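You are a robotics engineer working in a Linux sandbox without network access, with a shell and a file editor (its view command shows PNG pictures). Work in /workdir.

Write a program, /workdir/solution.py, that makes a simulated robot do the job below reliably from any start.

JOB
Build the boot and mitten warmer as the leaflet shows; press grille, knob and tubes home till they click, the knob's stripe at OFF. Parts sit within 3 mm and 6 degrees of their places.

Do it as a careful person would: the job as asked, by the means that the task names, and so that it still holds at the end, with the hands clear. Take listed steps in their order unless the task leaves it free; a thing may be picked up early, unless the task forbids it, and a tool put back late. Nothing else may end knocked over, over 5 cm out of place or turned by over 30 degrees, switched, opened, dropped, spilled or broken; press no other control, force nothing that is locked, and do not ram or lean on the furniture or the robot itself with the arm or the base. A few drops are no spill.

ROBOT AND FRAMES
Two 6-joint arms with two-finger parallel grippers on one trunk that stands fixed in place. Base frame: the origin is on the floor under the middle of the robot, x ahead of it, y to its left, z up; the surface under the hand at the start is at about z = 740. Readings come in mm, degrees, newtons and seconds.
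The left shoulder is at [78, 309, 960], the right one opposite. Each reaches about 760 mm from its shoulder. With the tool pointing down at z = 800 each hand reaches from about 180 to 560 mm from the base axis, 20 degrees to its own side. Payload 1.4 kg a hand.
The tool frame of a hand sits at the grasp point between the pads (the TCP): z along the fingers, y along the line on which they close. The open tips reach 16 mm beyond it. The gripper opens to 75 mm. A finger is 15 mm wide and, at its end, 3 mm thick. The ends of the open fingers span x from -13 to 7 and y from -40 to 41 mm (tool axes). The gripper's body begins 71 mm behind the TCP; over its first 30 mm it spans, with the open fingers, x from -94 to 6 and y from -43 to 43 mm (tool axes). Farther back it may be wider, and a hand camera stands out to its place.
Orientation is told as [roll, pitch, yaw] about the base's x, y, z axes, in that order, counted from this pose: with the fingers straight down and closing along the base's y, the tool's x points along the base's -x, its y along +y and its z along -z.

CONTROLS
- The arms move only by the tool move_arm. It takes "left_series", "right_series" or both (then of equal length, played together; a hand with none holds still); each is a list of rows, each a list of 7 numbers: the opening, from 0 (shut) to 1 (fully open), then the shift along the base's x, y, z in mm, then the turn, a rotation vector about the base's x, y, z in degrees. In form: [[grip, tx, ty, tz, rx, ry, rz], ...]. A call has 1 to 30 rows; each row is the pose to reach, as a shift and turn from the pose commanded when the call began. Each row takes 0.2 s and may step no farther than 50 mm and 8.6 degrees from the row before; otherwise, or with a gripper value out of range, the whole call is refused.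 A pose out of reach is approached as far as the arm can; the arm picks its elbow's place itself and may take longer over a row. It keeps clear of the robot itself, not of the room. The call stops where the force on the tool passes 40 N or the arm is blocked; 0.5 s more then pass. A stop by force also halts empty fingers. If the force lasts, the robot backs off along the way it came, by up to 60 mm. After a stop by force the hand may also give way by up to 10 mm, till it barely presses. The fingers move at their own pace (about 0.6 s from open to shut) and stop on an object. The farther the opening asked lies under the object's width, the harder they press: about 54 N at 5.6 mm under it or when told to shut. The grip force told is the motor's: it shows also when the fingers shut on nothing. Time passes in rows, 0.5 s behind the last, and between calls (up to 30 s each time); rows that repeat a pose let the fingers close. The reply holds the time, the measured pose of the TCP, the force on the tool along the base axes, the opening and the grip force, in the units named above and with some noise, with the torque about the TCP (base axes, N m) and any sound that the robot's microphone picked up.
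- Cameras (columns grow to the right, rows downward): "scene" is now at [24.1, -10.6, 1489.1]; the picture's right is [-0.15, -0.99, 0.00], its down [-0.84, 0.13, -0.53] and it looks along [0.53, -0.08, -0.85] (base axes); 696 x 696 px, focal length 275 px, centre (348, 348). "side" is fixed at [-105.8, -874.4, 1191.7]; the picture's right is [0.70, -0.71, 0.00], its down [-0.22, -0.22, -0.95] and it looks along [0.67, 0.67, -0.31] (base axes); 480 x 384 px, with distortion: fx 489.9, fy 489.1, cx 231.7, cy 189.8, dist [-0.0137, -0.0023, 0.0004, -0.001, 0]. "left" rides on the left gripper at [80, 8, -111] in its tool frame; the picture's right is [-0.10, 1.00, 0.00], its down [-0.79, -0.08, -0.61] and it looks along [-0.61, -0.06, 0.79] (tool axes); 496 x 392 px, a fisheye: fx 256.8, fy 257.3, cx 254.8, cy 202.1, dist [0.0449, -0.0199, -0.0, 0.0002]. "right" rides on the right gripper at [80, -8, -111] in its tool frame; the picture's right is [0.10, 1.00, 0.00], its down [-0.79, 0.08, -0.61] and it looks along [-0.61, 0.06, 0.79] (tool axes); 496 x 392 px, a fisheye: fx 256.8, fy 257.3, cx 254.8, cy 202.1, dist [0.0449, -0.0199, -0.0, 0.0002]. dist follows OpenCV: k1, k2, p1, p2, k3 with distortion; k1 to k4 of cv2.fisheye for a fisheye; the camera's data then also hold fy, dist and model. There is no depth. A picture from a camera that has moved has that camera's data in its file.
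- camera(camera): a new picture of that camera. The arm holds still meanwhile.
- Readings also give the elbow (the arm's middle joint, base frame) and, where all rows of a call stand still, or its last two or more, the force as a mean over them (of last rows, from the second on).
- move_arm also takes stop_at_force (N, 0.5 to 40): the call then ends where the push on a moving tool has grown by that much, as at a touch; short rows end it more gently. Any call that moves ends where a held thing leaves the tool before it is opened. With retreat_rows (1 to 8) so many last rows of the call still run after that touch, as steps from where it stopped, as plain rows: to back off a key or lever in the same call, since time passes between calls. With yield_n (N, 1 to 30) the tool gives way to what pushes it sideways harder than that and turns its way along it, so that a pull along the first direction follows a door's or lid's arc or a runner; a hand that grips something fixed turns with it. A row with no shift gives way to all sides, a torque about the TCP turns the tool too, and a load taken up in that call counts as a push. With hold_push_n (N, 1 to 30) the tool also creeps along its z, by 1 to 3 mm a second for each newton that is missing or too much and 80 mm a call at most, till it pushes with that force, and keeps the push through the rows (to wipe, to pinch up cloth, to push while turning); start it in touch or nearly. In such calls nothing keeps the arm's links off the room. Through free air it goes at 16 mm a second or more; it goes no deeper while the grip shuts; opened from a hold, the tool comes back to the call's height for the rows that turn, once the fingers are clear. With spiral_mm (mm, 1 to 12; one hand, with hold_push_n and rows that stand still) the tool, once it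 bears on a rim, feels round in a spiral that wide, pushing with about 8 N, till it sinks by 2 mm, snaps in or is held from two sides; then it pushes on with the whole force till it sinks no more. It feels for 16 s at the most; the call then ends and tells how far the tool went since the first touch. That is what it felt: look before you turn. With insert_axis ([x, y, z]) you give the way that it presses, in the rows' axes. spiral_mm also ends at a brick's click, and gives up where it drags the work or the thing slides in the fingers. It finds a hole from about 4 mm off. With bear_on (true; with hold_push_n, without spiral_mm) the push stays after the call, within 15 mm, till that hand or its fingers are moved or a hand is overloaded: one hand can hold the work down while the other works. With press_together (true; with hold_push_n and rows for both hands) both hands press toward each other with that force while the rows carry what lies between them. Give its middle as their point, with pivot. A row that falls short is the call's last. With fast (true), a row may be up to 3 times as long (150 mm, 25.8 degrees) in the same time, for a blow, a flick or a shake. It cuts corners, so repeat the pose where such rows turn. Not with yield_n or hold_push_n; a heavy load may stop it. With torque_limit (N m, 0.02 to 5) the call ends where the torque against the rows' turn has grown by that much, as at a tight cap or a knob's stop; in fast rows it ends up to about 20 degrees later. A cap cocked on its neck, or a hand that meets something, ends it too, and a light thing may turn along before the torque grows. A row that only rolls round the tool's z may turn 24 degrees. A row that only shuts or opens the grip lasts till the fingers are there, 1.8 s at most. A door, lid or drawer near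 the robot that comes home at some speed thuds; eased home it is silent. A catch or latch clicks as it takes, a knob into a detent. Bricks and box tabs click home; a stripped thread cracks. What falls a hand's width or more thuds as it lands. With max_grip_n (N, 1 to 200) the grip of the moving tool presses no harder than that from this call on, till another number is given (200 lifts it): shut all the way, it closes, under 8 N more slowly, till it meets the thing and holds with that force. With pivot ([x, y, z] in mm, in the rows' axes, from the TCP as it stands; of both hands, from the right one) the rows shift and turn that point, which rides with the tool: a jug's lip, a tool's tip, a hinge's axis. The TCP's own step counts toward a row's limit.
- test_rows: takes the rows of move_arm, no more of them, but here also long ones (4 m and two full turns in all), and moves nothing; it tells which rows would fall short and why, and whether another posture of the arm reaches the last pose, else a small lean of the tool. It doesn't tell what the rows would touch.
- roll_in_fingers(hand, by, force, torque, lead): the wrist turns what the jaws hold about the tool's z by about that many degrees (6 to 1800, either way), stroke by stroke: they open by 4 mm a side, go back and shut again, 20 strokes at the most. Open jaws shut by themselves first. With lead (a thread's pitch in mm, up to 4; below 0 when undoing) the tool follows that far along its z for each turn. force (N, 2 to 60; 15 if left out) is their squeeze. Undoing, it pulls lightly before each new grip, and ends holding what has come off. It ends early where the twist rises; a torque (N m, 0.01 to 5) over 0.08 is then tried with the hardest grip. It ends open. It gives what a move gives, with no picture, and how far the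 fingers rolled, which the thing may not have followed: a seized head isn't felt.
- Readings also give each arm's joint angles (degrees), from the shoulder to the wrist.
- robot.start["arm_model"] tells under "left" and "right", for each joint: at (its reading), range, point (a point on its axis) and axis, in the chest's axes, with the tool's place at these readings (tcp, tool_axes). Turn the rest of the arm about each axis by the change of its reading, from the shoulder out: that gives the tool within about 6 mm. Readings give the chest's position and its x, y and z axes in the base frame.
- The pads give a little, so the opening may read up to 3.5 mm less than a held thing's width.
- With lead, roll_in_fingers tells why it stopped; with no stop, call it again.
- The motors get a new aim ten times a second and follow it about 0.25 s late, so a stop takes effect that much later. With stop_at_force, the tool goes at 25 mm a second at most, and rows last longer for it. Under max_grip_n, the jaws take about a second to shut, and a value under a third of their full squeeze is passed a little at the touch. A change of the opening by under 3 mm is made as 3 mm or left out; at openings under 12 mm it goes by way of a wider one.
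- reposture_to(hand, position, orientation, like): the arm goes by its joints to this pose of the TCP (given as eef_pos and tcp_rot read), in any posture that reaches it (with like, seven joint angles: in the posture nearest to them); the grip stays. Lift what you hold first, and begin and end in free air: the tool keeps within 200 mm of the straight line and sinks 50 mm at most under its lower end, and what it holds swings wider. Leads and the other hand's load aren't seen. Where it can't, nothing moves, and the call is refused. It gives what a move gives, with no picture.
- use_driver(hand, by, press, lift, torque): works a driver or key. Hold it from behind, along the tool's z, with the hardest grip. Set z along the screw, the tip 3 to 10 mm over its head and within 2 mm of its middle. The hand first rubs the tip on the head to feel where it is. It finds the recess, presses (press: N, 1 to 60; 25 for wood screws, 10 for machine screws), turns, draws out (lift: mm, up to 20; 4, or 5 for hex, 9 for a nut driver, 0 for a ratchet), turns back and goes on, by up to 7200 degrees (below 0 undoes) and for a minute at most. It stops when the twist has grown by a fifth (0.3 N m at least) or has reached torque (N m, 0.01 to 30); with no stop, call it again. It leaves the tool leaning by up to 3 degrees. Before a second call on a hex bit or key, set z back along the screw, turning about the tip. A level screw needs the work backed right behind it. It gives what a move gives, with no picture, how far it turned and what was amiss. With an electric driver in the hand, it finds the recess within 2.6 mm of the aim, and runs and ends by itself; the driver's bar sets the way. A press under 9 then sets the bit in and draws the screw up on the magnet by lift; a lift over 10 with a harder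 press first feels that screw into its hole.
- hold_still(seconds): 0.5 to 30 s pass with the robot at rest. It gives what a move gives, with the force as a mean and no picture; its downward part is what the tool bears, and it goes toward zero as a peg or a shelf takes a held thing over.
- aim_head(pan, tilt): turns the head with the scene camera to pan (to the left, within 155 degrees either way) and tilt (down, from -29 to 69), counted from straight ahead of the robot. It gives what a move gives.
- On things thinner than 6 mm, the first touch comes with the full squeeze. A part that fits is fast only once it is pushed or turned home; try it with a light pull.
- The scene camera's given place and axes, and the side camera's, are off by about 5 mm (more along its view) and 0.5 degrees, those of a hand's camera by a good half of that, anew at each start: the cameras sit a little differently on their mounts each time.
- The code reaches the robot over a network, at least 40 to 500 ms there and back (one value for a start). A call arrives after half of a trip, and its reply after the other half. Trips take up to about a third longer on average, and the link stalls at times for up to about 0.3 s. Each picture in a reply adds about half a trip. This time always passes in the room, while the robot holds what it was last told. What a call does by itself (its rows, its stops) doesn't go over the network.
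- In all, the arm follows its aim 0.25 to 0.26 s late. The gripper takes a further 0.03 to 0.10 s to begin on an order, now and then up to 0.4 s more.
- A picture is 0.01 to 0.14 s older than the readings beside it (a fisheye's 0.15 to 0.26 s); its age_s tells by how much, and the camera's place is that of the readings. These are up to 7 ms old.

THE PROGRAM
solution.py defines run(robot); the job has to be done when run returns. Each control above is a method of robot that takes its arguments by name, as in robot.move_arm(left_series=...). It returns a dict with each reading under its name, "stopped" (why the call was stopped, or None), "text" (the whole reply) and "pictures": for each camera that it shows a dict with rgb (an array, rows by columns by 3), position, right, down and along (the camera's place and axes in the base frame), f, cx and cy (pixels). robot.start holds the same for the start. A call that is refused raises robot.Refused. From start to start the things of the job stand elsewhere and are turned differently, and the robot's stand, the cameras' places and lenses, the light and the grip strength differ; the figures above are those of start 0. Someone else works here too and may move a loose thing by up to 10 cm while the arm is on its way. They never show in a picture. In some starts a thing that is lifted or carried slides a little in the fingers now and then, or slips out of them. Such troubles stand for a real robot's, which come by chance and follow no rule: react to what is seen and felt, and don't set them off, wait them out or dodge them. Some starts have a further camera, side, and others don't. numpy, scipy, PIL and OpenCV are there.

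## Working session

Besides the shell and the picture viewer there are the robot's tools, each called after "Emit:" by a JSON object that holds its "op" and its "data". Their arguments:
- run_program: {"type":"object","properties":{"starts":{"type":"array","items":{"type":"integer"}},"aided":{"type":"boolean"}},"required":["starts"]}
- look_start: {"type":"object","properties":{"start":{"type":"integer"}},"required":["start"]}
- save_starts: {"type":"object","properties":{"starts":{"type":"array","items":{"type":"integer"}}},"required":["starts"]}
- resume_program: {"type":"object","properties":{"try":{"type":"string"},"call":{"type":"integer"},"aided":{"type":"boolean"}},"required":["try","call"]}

Start 0 reads:
clock: 0.0
left_eef_pos: [280.3, 430.3, 974.6]
left_tcp_rot: [0.9, 0.8, 0.0]
left_force: [0.3, -0.1, -0.6]
left_torque: [0.0, 0.01, -0.01]
left_width: 74.9
left_gripper_force: 0.1
left_joint angles: [-25.6, 5.2, 0.0, 100.5, 74.6, 91.1, -25.6]
left_elbow: [100.1, 318.9, 1223.1]
right_eef_pos: [296.1, -155.5, 977.5]
right_tcp_rot: [0.4, -0.1, -0.1]
right_force: [-1.0, 0.3, -0.2]
right_torque: [0.0, 0.0, -0.03]
right_width: 74.9
right_gripper_force: 0.1
right_joint angles: [27.1, 9.0, 0.0, 95.3, 75.3, 89.7, 27.2]
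right_elbow: [115.1, -272.1, 1221.2]
chest position: [-0.1, -0.1, 960.1]
chest axes: [[1.0, 0.0004, 0.0], [-0.0004, 1.0, 0.0], [0.0, 0.0, 1.0]]
head pan, tilt: [-8.6, 57.9]
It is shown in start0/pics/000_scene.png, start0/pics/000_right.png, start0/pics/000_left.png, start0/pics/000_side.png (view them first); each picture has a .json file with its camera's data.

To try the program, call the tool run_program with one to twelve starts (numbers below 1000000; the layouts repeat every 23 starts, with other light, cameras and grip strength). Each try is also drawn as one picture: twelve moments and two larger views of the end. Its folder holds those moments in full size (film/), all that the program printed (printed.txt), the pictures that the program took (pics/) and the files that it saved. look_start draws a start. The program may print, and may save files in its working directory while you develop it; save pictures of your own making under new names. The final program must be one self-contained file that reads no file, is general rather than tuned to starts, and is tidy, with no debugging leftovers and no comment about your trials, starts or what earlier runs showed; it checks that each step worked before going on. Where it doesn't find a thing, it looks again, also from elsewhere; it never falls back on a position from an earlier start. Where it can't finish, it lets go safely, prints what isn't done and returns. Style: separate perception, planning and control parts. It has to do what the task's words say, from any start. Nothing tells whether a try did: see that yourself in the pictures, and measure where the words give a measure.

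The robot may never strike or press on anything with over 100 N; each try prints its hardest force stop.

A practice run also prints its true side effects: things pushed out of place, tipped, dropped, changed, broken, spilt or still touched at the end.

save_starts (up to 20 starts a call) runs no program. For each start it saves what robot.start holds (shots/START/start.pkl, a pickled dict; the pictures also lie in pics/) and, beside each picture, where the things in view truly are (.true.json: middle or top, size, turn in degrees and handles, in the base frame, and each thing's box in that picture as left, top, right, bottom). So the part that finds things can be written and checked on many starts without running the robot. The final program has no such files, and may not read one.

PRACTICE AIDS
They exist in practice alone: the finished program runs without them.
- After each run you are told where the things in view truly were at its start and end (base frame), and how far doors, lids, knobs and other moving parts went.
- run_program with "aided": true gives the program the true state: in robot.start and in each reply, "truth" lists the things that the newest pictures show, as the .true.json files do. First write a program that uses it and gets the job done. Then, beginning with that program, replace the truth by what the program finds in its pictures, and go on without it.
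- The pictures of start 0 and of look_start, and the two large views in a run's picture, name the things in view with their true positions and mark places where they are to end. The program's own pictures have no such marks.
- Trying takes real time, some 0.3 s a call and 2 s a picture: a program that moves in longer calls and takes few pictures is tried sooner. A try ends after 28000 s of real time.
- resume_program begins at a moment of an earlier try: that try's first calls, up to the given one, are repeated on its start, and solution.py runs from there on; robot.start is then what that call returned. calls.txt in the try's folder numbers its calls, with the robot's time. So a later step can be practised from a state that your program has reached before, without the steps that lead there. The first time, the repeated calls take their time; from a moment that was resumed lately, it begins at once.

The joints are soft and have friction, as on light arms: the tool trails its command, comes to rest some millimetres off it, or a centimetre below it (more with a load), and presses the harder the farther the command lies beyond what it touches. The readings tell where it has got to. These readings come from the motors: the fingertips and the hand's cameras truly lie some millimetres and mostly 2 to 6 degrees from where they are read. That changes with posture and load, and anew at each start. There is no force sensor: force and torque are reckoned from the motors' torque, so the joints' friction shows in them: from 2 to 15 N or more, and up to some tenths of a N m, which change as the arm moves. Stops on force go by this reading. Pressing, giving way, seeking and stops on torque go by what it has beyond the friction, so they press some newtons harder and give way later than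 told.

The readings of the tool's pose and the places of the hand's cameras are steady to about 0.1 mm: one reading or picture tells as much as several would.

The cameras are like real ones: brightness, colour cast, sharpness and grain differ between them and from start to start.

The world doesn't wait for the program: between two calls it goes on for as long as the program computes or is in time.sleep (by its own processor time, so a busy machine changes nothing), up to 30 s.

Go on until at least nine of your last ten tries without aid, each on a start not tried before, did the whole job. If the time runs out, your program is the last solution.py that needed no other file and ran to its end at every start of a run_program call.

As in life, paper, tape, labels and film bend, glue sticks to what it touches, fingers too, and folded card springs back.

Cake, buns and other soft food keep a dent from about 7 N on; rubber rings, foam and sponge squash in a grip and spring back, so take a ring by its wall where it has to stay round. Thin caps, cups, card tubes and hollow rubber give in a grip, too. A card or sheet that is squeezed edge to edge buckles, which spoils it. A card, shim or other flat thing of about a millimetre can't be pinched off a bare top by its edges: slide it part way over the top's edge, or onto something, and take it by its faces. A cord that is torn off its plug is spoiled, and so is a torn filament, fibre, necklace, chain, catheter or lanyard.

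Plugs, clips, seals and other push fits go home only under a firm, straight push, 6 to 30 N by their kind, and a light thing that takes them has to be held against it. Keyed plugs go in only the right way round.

```bash
cd /workdir; ls -laR . | head -50; cat start0/pics/*.json; nproc; free -g; python3 -c "import numpy, scipy, cv2, PIL, sys; print(sys.version, numpy.__version__, scipy.__version__, cv2.__version__)"
```

```text
.:
total 16
drwxr-xr-x  4 agent agent 4096 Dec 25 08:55 .
drwxr-xr-x 22 root  root  4096 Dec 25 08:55 ..
drwxr-xr-x  2 agent agent 4096 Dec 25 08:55 pics
drwxr-xr-x  3 agent agent 4096 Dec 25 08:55 start0

./pics:
total 8
drwxr-xr-x 2 agent agent 4096 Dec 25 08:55 .
drwxr-xr-x 4 agent agent 4096 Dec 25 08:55 ..

./start0:
total 12
drwxr-xr-x 3 agent agent 4096 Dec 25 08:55 .
drwxr-xr-x 4 agent agent 4096 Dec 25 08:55 ..
drwxr-xr-x 2 agent agent 4096 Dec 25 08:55 pics

./start0/pics:
total 1464
drwxr-xr-x 2 agent agent   4096 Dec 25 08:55 .
drwxr-xr-x 3 agent agent   4096 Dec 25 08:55 ..
-rw-r--r-- 1 agent agent    268 Jan  1  1970 000_left.json
-rw-r--r-- 1 agent agent 257199 Jan  1  1970 000_left.png
-rw-r--r-- 1 agent agent    271 Jan  1  1970 000_right.json
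-rw-r--r-- 1 agent agent 319667 Jan  1  1970 000_right.png
-rw-r--r-- 1 agent agent    196 Jan  1  1970 000_scene.json
-rw-r--r-- 1 agent agent 599944 Jan  1  1970 000_scene.png
-rw-r--r-- 1 agent agent    276 Jan  1  1970 000_side.json
-rw-r--r-- 1 agent agent 289040 Jan  1  1970 000_side.png
{"position": [202.9, 436.8, 1088.2], "right": [0.0981, 0.9951, 0.0123], "down": [0.7955, -0.0858, 0.5998], "along": [0.5979, -0.0491, -0.8], "f": 256.8, "cx": 254.8, "cy": 202.1, "fy": 257.3, "dist": [0.0449, -0.0199, -0.0, 0.0002], "model": "fisheye", "age_s": 0.215}{"position": [216.0, -164.3, 1089.4], "right": [-0.0956, 0.9954, 0.0056], "down": [0.7862, 0.0719, 0.6139], "along": [0.6107, 0.0631, -0.7894], "f": 256.8, "cx": 254.8, "cy": 202.1, "fy": 257.3, "dist": [0.0449, -0.0199, -0.0, 0.0002], "model": "fisheye", "age_s": 0.182}{"position": [24.1, -10.6, 1489.1], "right": [-0.1494, -0.9888, 0.0], "down": [-0.8374, 0.1265, -0.5318], "along": [0.5258, -0.0795, -0.8469], "f": 275.3, "cx": 348.0, "cy": 348.0, "age_s": 0.049}{"position": [-105.8, -874.4, 1191.7], "right": [0.7041, -0.7101, 0.0], "down": [-0.2235, -0.2216, -0.9492], "along": [0.674, 0.6683, -0.3147], "f": 489.9, "cx": 231.7, "cy": 189.8, "fy": 489.1, "dist": [-0.0137, -0.0023, 0.0004, -0.001, 0], "model": "radial", "age_s": 0.078}2
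               total        used        free      shared  buff/cache   available
Mem:               3           0           3           0           0           3
Swap:              0           0           0
3.13.15 (main, Aug  5 2026, 12:25:43) [GCC 15.3.0] 2.3.5 1.16.1 4.12.0
```

View /workdir/start0/pics/000_scene.png

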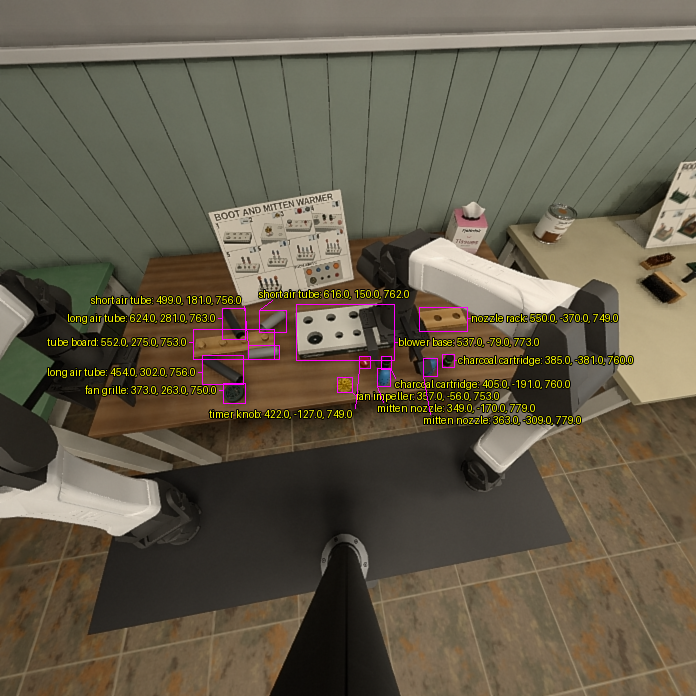

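View /workdir/start0/pics/000_right.png

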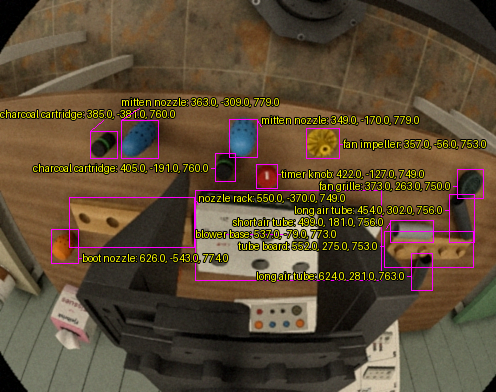

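View /workdir/start0/pics/000_left.png

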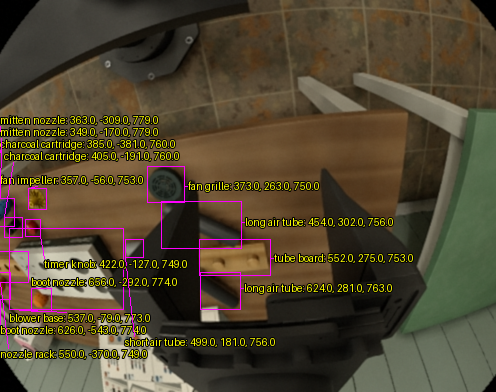

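View /workdir/start0/pics/000_side.png

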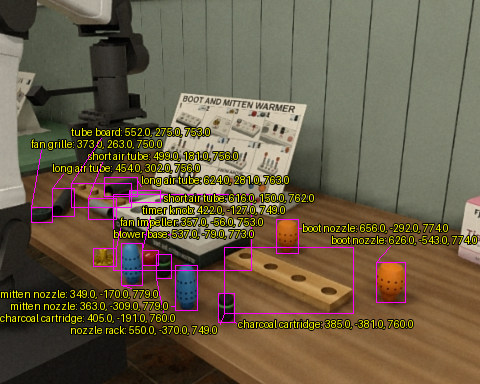

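Emit:
{"op": "save_starts", "data": {"starts": [0,1,2,3,4,5,6,7,8,9,10,11]}}

```text
shots/0: start.pkl, pics/000_scene.true.json, pics/000_right.true.json, pics/000_left.true.json, pics/000_side.true.json
shots/1: start.pkl, pics/000_scene.true.json, pics/000_right.true.json, pics/000_left.true.json, pics/000_side.true.json
shots/2: start.pkl, pics/000_scene.true.json, pics/000_right.true.json, pics/000_left.true.json, pics/000_side.true.json
shots/3: start.pkl, pics/000_scene.true.json, pics/000_right.true.json, pics/000_left.true.json, pics/000_side.true.json
shots/4: start.pkl, pics/000_scene.true.json, pics/000_right.true.json, pics/000_left.true.json, pics/000_side.true.json
shots/5: start.pkl, pics/000_scene.true.json, pics/000_right.true.json, pics/000_left.true.json, pics/000_side.true.json
shots/6: start.pkl, pics/000_scene.true.json, pics/000_right.true.json, pics/000_left.true.json, pics/000_side.true.json
shots/7: start.pkl, pics/000_scene.true.json, pics/000_right.true.json, pics/000_left.true.json, pics/000_side.true.json
shots/8: start.pkl, pics/000_scene.true.json, pics/000_right.true.json, pics/000_left.true.json, pics/000_side.true.json
shots/9: start.pkl, pics/000_scene.true.json, pics/000_right.true.json, pics/000_left.true.json, pics/000_side.true.json
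shots/10: start.pkl, pics/000_scene.true.json, pics/000_right.true.json, pics/000_left.true.json, pics/000_side.true.json
shots/11: start.pkl, pics/000_scene.true.json, pics/000_right.true.json, pics/000_left.true.json, pics/000_side.true.json
```

```bash
cd /workdir; ls -R shots/0; cat shots/0/pics/000_scene.true.json; echo; cat shots/0/pics/000_side.true.json; python3 -c "
import pickle
s=pickle.load(open('shots/0/start.pkl','rb'))
for k,v in s.items():
    if k=='pictures':
        for c,p in v.items(): print(c,{a:(b if a!='rgb' else b.shape) for a,b in p.items()})
    else: print(k,v)
"
```

```text
shots/0:
pics
start.pkl

shots/0/pics:
000_left.json
000_left.png
000_left.true.json
000_right.json
000_right.png
000_right.true.json
000_scene.json
000_scene.png
000_scene.true.json
000_side.json
000_side.png
000_side.true.json
{"time_s": 0.0, "things": [{"name": "blower base", "centre": [537.0, -79.0, 773.0], "size": [300.0, 150.0, 67.0], "yaw": -90.0, "tilt": 0, "foot_top_z": [740.0, 807.0], "box": [296, 304, 394, 360]}, {"name": "fan impeller", "centre": [357.0, -56.0, 753.0], "size": [45.0, 45.0, 26.0], "yaw": -165.0, "tilt": 0, "foot_top_z": [740.0, 766.0], "box": [337, 377, 352, 392]}, {"name": "charcoal cartridge", "centre": [405.0, -191.0, 760.0], "size": [26.0, 26.0, 40.0], "yaw": -70.0, "tilt": 0, "foot_top_z": [740.0, 780.0], "box": [381, 356, 391, 369]}, {"name": "charcoal cartridge", "centre": [385.0, -381.0, 760.0], "size": [26.0, 26.0, 40.0], "yaw": -78.0, "tilt": 0, "foot_top_z": [740.0, 780.0], "box": [442, 354, 454, 367]}, {"name": "boot nozzle", "centre": [626.0, -543.0, 774.0], "size": [46.0, 46.0, 69.0], "yaw": 49.0, "tilt": 0, "foot_top_z": [740.0, 809.0]}, {"name": "mitten nozzle", "centre": [349.0, -170.0, 779.0], "size": [35.0, 35.0, 78.0], "yaw":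 169.0, "tilt": 0, "foot_top_z": [740.0, 818.0], "box": [377, 368, 390, 386]}, {"name": "mitten nozzle", "centre": [363.0, -309.0, 779.0], "size": [35.0, 35.0, 78.0], "yaw": -132.0, "tilt": 0, "foot_top_z": [740.0, 818.0], "box": [423, 358, 437, 376]}, {"name": "boot nozzle", "centre": [656.0, -292.0, 774.0], "size": [46.0, 46.0, 69.0], "yaw": 177.0, "tilt": 0, "foot_top_z": [740.0, 809.0]}, {"name": "long air tube", "centre": [454.0, 302.0, 756.0], "size": [32.0, 31.0, 135.0], "yaw": 141.0, "tilt": 90, "foot_top_z": [740.0, 771.0], "box": [202, 355, 243, 384]}, {"name": "short air tube", "centre": [499.0, 181.0, 756.0], "size": [32.0, 31.0, 90.0], "yaw": 0.0, "tilt": 90, "foot_top_z": [740.0, 771.0], "box": [248, 345, 279, 359]}, {"name": "short air tube", "centre": [616.0, 150.0, 762.0], "size": [32.0, 31.0, 90.0], "yaw": -134.0, "tilt": 81, "foot_top_z": [738.0, 786.0], "box": [259, 310, 286, 332]}, {"name": "long air tube", "centre": [624.0, 281.0, 763.0], "size": [32.0, 31.0, 135.0], "yaw": -64.0, "tilt": 83, "foot_top_z": [739.0, 787.0], "box": [222, 308, 245, 339]}, {"name": "fan grille", "centre": [373.0, 263.0, 750.0], "size": [56.0, 56.0, 21.0], "yaw": 155.0, "tilt": 0, "foot_top_z": [740.0, 761.0], "box": [223, 383, 245, 403]}, {"name": "timer knob", "centre": [422.0, -127.0, 749.0], "size": [32.0, 32.0, 19.0], "yaw": 102.0, "tilt": 0, "foot_top_z": [740.0, 759.0], "box": [359, 356, 370, 368]}, {"name": "tube board", "centre": [552.0, 275.0, 753.0], "size": [250.0, 70.0, 26.0], "yaw": -89.0, "tilt": 0, "foot_top_z": [740.0, 766.0], "box": [193, 329, 274, 359]}, {"name": "nozzle rack", "centre": [550.0, -370.0, 749.0], "size": [250.0, 70.0, 18.0], "yaw": -90.0, "tilt": 0, "foot_top_z": [740.0, 758.0], "box": [419, 307, 467, 331]}]}
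{"time_s": 0.0, "things": [{"name": "blower base", "centre": [537.0, -79.0, 773.0], "size": [300.0, 150.0, 67.0], "yaw": -90.0, "tilt": 0, "foot_top_z": [740.0, 807.0], "box": [113, 194, 251, 270]}, {"name": "fan impeller", "centre": [357.0, -56.0, 753.0], "size": [45.0, 45.0, 26.0], "yaw": -165.0, "tilt": 0, "foot_top_z": [740.0, 766.0], "box": [93, 248, 116, 266]}, {"name": "charcoal cartridge", "centre": [405.0, -191.0, 760.0], "size": [26.0, 26.0, 40.0], "yaw": -70.0, "tilt": 0, "foot_top_z": [740.0, 780.0], "box": [156, 254, 171, 278]}, {"name": "charcoal cartridge", "centre": [385.0, -381.0, 760.0], "size": [26.0, 26.0, 40.0], "yaw": -78.0, "tilt": 0, "foot_top_z": [740.0, 780.0], "box": [218, 293, 234, 322]}, {"name": "boot nozzle", "centre": [626.0, -543.0, 774.0], "size": [46.0, 46.0, 69.0], "yaw": 49.0, "tilt": 0, "foot_top_z": [740.0, 809.0], "box": [376, 262, 405, 302]}, {"name": "mitten nozzle", "centre": [349.0, -170.0, 779.0], "size": [35.0, 35.0, 78.0], "yaw": 169.0, "tilt": 0, "foot_top_z": [740.0, 818.0], "box": [121, 243, 142, 285]}, {"name": "mitten nozzle", "centre": [363.0, -309.0, 779.0], "size": [35.0, 35.0, 78.0], "yaw": -132.0, "tilt": 0, "foot_top_z": [740.0, 818.0], "box": [175, 265, 197, 310]}, {"name": "boot nozzle", "centre": [656.0, -292.0, 774.0], "size": [46.0, 46.0, 69.0], "yaw": 177.0, "tilt": 0, "foot_top_z": [740.0, 809.0], "box": [276, 219, 298, 253]}, {"name": "long air tube", "centre": [454.0, 302.0, 756.0], "size": [32.0, 31.0, 135.0], "yaw": 141.0, "tilt": 90, "foot_top_z": [740.0, 771.0], "box": [52, 188, 74, 216]}, {"name": "short air tube", "centre": [499.0, 181.0, 756.0], "size": [32.0, 31.0, 90.0], "yaw": 0.0, "tilt": 90, "foot_top_z": [740.0, 771.0], "box": [88, 198, 116, 219]}, {"name": "short air tube", "centre": [616.0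, 150.0, 762.0], "size": [32.0, 31.0, 90.0], "yaw": -134.0, "tilt": 81, "foot_top_z": [738.0, 786.0], "box": [129, 190, 160, 202]}, {"name": "long air tube", "centre": [624.0, 281.0, 763.0], "size": [32.0, 31.0, 135.0], "yaw": -64.0, "tilt": 83, "foot_top_z": [739.0, 787.0], "box": [104, 177, 137, 196]}, {"name": "fan grille", "centre": [373.0, 263.0, 750.0], "size": [56.0, 56.0, 21.0], "yaw": 155.0, "tilt": 0, "foot_top_z": [740.0, 761.0], "box": [31, 207, 52, 222]}, {"name": "timer knob", "centre": [422.0, -127.0, 749.0], "size": [32.0, 32.0, 19.0], "yaw": 102.0, "tilt": 0, "foot_top_z": [740.0, 759.0], "box": [142, 250, 158, 265]}, {"name": "tube board", "centre": [552.0, 275.0, 753.0], "size": [250.0, 70.0, 26.0], "yaw": -89.0, "tilt": 0, "foot_top_z": [740.0, 766.0], "box": [71, 183, 131, 207]}, {"name": "nozzle rack", "centre": [550.0, -370.0, 749.0], "size": [250.0, 70.0, 18.0], "yaw": -90.0, "tilt": 0, "foot_top_z": [740.0, 758.0], "box": [224, 247, 353, 313]}]}stopped None
text clock: 0.0
left_eef_pos: [280.3, 430.3, 974.6]
left_tcp_rot: [0.9, 0.8, 0.0]
left_force: [0.3, -0.1, -0.6]
left_torque: [0.0, 0.01, -0.01]
left_width: 74.9
left_gripper_force: 0.1
left_joint angles: [-25.6, 5.2, 0.0, 100.5, 74.6, 91.1, -25.6]
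left_elbow: [100.1, 318.9, 1223.1]
right_eef_pos: [296.1, -155.5, 977.5]
right_tcp_rot: [0.4, -0.1, -0.1]
right_force: [-1.0, 0.3, -0.2]
right_torque: [0.0, 0.0, -0.03]
right_width: 74.9
right_gripper_force: 0.1
right_joint angles: [27.1, 9.0, 0.0, 95.3, 75.3, 89.7, 27.2]
right_elbow: [115.1, -272.1, 1221.2]
chest position: [-0.1, -0.1, 960.1]
chest axes: [[1.0, 0.0004, 0.0], [-0.0004, 1.0, 0.0], [0.0, 0.0, 1.0]]
head pan, tilt: [-8.6, 57.9]
clock 0.0
left_eef_pos [280.3, 430.3, 974.6]
left_tcp_rot [0.9, 0.8, 0.0]
left_force [0.3, -0.1, -0.6]
left_torque [0.0, 0.01, -0.01]
left_width 74.9
left_gripper_force 0.1
left_joint angles [-25.6, 5.2, 0.0, 100.5, 74.6, 91.1, -25.6]
left_elbow [100.1, 318.9, 1223.1]
right_eef_pos [296.1, -155.5, 977.5]
right_tcp_rot [0.4, -0.1, -0.1]
right_force [-1.0, 0.3, -0.2]
right_torque [0.0, 0.0, -0.03]
right_width 74.9
right_gripper_force 0.1
right_joint angles [27.1, 9.0, 0.0, 95.3, 75.3, 89.7, 27.2]
right_elbow [115.1, -272.1, 1221.2]
chest position [-0.1, -0.1, 960.1]
chest axes [[1.0, 0.0004, 0.0], [-0.0004, 1.0, 0.0], [0.0, 0.0, 1.0]]
head pan, tilt [-8.6, 57.9]
scene {'position': array([  24.1,  -10.6, 1489.1]), 'right': array([-0.1494, -0.9888,  0.    ]), 'down': array([-0.8374,  0.1265, -0.5318]), 'along': array([ 0.5258, -0.0795, -0.8469]), 'f': 275.3, 'cx': 348.0, 'cy': 348.0, 'age_s': 0.049, 'rgb': (696, 696, 3)}
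right {'position': array([ 216. , -164.3, 1089.4]), 'right': array([-0.0956,  0.9954,  0.0056]), 'down': array([0.7862, 0.0719, 0.6139]), 'along': array([ 0.6107,  0.0631, -0.7894]), 'f': 256.8, 'cx': 254.8, 'cy': 202.1, 'fy': 257.3, 'dist': array([ 0.0449, -0.0199, -0.    ,  0.0002]), 'model': 'fisheye', 'age_s': 0.182, 'rgb': (392, 496, 3)}
left {'position': array([ 202.9,  436.8, 1088.2]), 'right': array([0.0981, 0.9951, 0.0123]), 'down': array([ 0.7955, -0.0858,  0.5998]), 'along': array([ 0.5979, -0.0491, -0.8   ]), 'f': 256.8, 'cx': 254.8, 'cy': 202.1, 'fy': 257.3, 'dist': array([ 0.0449, -0.0199, -0.    ,  0.0002]), 'model': 'fisheye', 'age_s': 0.215, 'rgb': (392, 496, 3)}
side {'position': array([-105.8, -874.4, 1191.7]), 'right': array([ 0.7041, -0.7101,  0.    ]), 'down': array([-0.2235, -0.2216, -0.9492]), 'along': array([ 0.674 ,  0.6683, -0.3147]), 'f': 489.9, 'cx': 231.7, 'cy': 189.8, 'fy': 489.1, 'dist': array([-0.0137, -0.0023,  0.0004, -0.001 ,  0.    ]), 'model': 'radial', 'age_s': 0.078, 'rgb': (384, 480, 3)}
arm_model {'left': {'at': [-25.58, 5.22, 0.0, 100.53, 74.56, 91.1, -25.64], 'range': [[-148.0, 173.0], [-88.0, 118.0], [0.0, 0.0], [2.0, 175.0], [-88.0, 88.0], [2.0, 178.0], [-118.0, 118.0]], 'point': [[60.0, 300.0, -40.9], [78.1, 308.6, 0.0], [78.1, 308.6, 0.0], [99.7, 319.0, 262.9], [327.1, 427.8, 254.2], [362.4, 444.8, 179.9], [326.3, 428.2, 144.9]], 'axis': [[0.0, 0.0, -1.0], [-0.4318, 0.902, 0.0], [0.0, 0.0, 0.0], [-0.4318, 0.902, 0.0], [-0.4318, 0.902, 0.0], [0.902, 0.4318, -0.0054], [0.0131, -0.015, 0.9998]], 'slides': [False, False, False, False, False, False, False], 'tcp': [280.6, 430.2, 14.5], 'tool_axes': [[-0.9999, 0.0009, 0.0132], [0.0011, 0.9999, 0.015], [-0.0131, 0.015, -0.9998]]}, 'right': {'at': [27.11, 9.04, 0.0, 95.35, 75.3, 89.71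, 27.25], 'range': [[-148.0, 173.0], [-88.0, 118.0], [0.0, 0.0], [2.0, 175.0], [-88.0, 88.0], [2.0, 178.0], [-118.0, 118.0]], 'point': [[60.0, -300.0, -40.9], [77.8, -290.9, 0.0], [77.8, -290.9, 0.0], [114.7, -272.0, 260.7], [339.2, -157.0, 258.0], [374.8, -138.9, 184.2], [339.7, -156.6, 148.7]], 'axis': [[0.0, 0.0, 1.0], [-0.4557, 0.8902, 0.0], [0.0, 0.0, 0.0], [-0.4557, 0.8902, 0.0], [-0.4557, 0.8902, 0.0], [-0.8901, -0.4556, -0.0055], [0.0026, 0.007, -1.0]], 'slides': [False, False, False, False, False, False, False], 'tcp': [296.0, -155.6, 17.6], 'tool_axes': [[-1.0, 0.0025, -0.0026], [0.0025, 1.0, 0.007], [0.0026, 0.007, -1.0]]}}
```

Emit:
{"op": "save_starts", "data": {"starts": [12,13,14,15,16,17,18,19,20,21,22]}}

```text
shots/12: start.pkl, pics/000_scene.true.json, pics/000_right.true.json, pics/000_left.true.json, pics/000_side.true.json
shots/13: start.pkl, pics/000_scene.true.json, pics/000_right.true.json, pics/000_left.true.json, pics/000_side.true.json
shots/14: start.pkl, pics/000_scene.true.json, pics/000_right.true.json, pics/000_left.true.json, pics/000_side.true.json
shots/15: start.pkl, pics/000_scene.true.json, pics/000_right.true.json, pics/000_left.true.json, pics/000_side.true.json
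shots/16: start.pkl, pics/000_scene.true.json, pics/000_right.true.json, pics/000_left.true.json, pics/000_side.true.json
shots/17: start.pkl, pics/000_scene.true.json, pics/000_right.true.json, pics/000_left.true.json, pics/000_side.true.json
shots/18: start.pkl, pics/000_scene.true.json, pics/000_right.true.json, pics/000_left.true.json, pics/000_side.true.json
shots/19: start.pkl, pics/000_scene.true.json, pics/000_right.true.json, pics/000_left.true.json, pics/000_side.true.json
shots/20: start.pkl, pics/000_scene.true.json, pics/000_right.true.json, pics/000_left.true.json, pics/000_side.true.json
shots/21: start.pkl, pics/000_scene.true.json, pics/000_right.true.json, pics/000_left.true.json, pics/000_side.true.json
shots/22: start.pkl, pics/000_scene.true.json, pics/000_right.true.json, pics/000_left.true.json, pics/000_side.true.json
```

```bash
cd /workdir; mkdir -p view; cat > montage.py <<'EOF'
import pickle, numpy as np, cv2, sys
ims=[]
for i in range(23):
    s=pickle.load(open(f'shots/{i}/start.pkl','rb'))
    im=s['pictures']['scene']['rgb'][150:470,100:600].copy()
    cv2.putText(im,str(i),(5,20),0,0.7,(255,255,0),2)
    ims.append(im)
    print(i,list(s['pictures']),s['left_eef_pos'],s['right_eef_pos'],s['head pan, tilt'],s['chest position'], s['pictures']['scene']['position'], s['pictures']['scene']['f'], s['pictures']['scene']['rgb'].shape, s['pictures']['left']['rgb'].shape, s['pictures']['left']['f'])
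ims.append(np.zeros_like(ims[0]))
for k in range(2):
    rows=[np.hstack(ims[k*12+r*3:k*12+r*3+3]) for r in range(4)]
    cv2.imwrite(f'view/m{k}.png',np.vstack(rows)[...,::-1])
EOF
python3 montage.py
```

```text
0 ['scene', 'right', 'left', 'side'] [280.3, 430.3, 974.6] [296.1, -155.5, 977.5] [-8.6, 57.9] [-0.1, -0.1, 960.1] [  24.1  -10.6 1489.1] 275.3 (696, 696, 3) (392, 496, 3) 256.8
1 ['scene', 'right', 'left', 'side'] [304.7, 135.1, 1013.9] [315.1, -114.8, 977.9] [5.0, 61.8] [0.1, -0.1, 960.0] [  19.9    5.9 1484.4] 290.3 (696, 696, 3) (392, 496, 3) 256.8
2 ['scene', 'right', 'left', 'side'] [335.1, 202.5, 979.4] [272.4, -452.1, 977.4] [5.9, 55.9] [-0.0, 0.0, 960.1] [  26.8    7.5 1491.6] 289.7 (696, 696, 3) (392, 496, 3) 256.8
3 ['scene', 'right', 'left', 'side'] [259.2, 466.0, 977.3] [303.4, -145.9, 1004.5] [2.4, 62.5] [-0.1, 0.2, 959.9] [  19.3    2.8 1483.5] 321.3 (696, 696, 3) (392, 496, 3) 256.8
4 ['scene', 'right', 'left', 'side'] [253.9, 473.6, 977.2] [267.6, -452.7, 1004.9] [-0.7, 62.1] [-0.0, 0.0, 960.0] [ 1.9800e+01 -8.0000e-01  1.4841e+03] 316.2 (696, 696, 3) (392, 496, 3) 256.8
5 ['scene', 'right', 'left', 'side'] [266.7, 58.1, 976.9] [320.0, -231.0, 977.8] [-7.1, 58.3] [-0.0, -0.1, 960.1] [  23.9   -8.7 1488.5] 359.4 (696, 696, 3) (392, 496, 3) 256.8
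6 ['scene', 'right', 'left', 'side'] [292.8, 411.2, 976.2] [309.9, -242.0, 1006.8] [-10.1, 67.4] [0.0, 0.1, 960.0] [  12.1  -10.4 1478.3] 262.4 (696, 696, 3) (392, 496, 3) 256.8
7 ['scene', 'right', 'left', 'side'] [244.8, 484.2, 974.2] [309.2, -126.7, 978.7] [4.4, 52.6] [0.1, -0.1, 959.9] [  30.4    5.8 1495.9] 323.5 (696, 696, 3) (392, 496, 3) 256.8
8 ['scene', 'right', 'left', 'side'] [203.9, 511.4, 1025.4] [300.2, -399.2, 975.5] [4.2, 56.6] [0.1, -0.0, 960.1] [  26.2    5.2 1490.6] 300.7 (696, 696, 3) (392, 496, 3) 256.8
9 ['scene', 'right', 'left', 'side'] [289.9, 414.7, 975.4] [314.5, -238.8, 1010.2] [-6.0, 57.1] [-0.0, 0.0, 960.1] [  25.4   -7.5 1490.1] 285.8 (696, 696, 3) (392, 496, 3) 256.8
10 ['scene', 'right', 'left', 'side'] [319.7, 233.3, 977.0] [291.8, -415.2, 1005.1] [-0.3, 54.4] [-0.0, 0.1, 960.1] [ 2.8800e+01 -3.0000e-01  1.4936e+03] 263.7 (696, 696, 3) (392, 496, 3) 256.8
11 ['scene', 'right', 'left', 'side'] [254.7, 472.2, 977.3] [267.3, -456.7, 976.5] [-5.7, 50.9] [-0.0, -0.1, 960.1] [  32.    -7.8 1498.2] 339.7 (696, 696, 3) (392, 496, 3) 256.8
12 ['scene', 'right', 'left', 'side'] [279.9, 435.2, 975.5] [325.2, -224.0, 1013.0] [-15.4, 62.8] [-0.1, 0.0, 960.1] [  16.7  -17.3 1483.3] 304.4 (696, 696, 3) (392, 496, 3) 256.8
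13 ['scene', 'right', 'left', 'side'] [260.0, 469.6, 976.5] [307.8, -128.9, 1012.6] [1.4, 53.9] [-0.1, 0.0, 960.0] [  29.3    1.9 1494.1] 268.0 (696, 696, 3) (392, 496, 3) 256.8
14 ['scene', 'right', 'left', 'side'] [316.7, 238.3, 1031.1] [290.3, -418.8, 1009.8] [3.1, 49.5] [-0.1, -0.0, 960.0] [  33.6    4.3 1500. ] 348.9 (696, 696, 3) (392, 496, 3) 256.8
15 ['scene', 'right', 'left', 'side'] [230.6, 499.4, 978.1] [287.4, -426.4, 978.4] [-0.1, 63.6] [0.1, -0.1, 959.9] [ 1.8000e+01 -1.0000e-01  1.4824e+03] 320.5 (696, 696, 3) (392, 496, 3) 256.8
16 ['scene', 'right', 'left', 'side'] [270.3, 453.6, 1017.6] [252.9, -473.3, 977.2] [-1.7, 52.7] [0.0, 0.1, 960.0] [  30.5   -2.2 1495.7] 294.9 (696, 696, 3) (392, 496, 3) 256.8
17 ['scene', 'right', 'left', 'side'] [337.1, 392.7, 976.8] [305.3, -377.4, 976.7] [10.7, 63.8] [0.1, -0.1, 960.1] [  18.    12.1 1479.1] 340.3 (696, 696, 3) (392, 496, 3) 256.8
18 ['scene', 'right', 'left', 'side'] [285.4, 172.2, 1031.3] [282.7, -429.8, 976.3] [8.3, 57.6] [0.1, -0.0, 959.9] [  24.6   10.4 1489.5] 302.2 (696, 696, 3) (392, 496, 3) 256.8
19 ['scene', 'right', 'left', 'side'] [294.3, 157.8, 1017.2] [312.8, -116.6, 977.5] [-12.6, 60.1] [-0.1, 0.2, 960.0] [  20.7  -14.8 1486.4] 271.6 (696, 696, 3) (392, 496, 3) 256.8
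20 ['scene', 'right', 'left', 'side'] [290.3, 268.3, 1011.9] [298.2, -396.1, 974.1] [6.2, 56.1] [-0.0, -0.1, 960.1] [  26.5    7.9 1491.3] 357.8 (696, 696, 3) (392, 496, 3) 256.8
21 ['scene', 'right', 'left', 'side'] [255.5, 471.8, 976.3] [269.1, -457.2, 976.0] [1.6, 53.4] [0.1, -0.0, 960.0] [  29.9    2.1 1494.9] 360.9 (696, 696, 3) (392, 496, 3) 256.8
22 ['scene', 'right', 'left', 'side'] [261.8, 465.5, 976.7] [248.0, -113.1, 1025.5] [-2.7, 59.8] [-0.0, 0.1, 959.9] [  22.6   -3.2 1486.8] 332.2 (696, 696, 3) (392, 496, 3) 256.8
```

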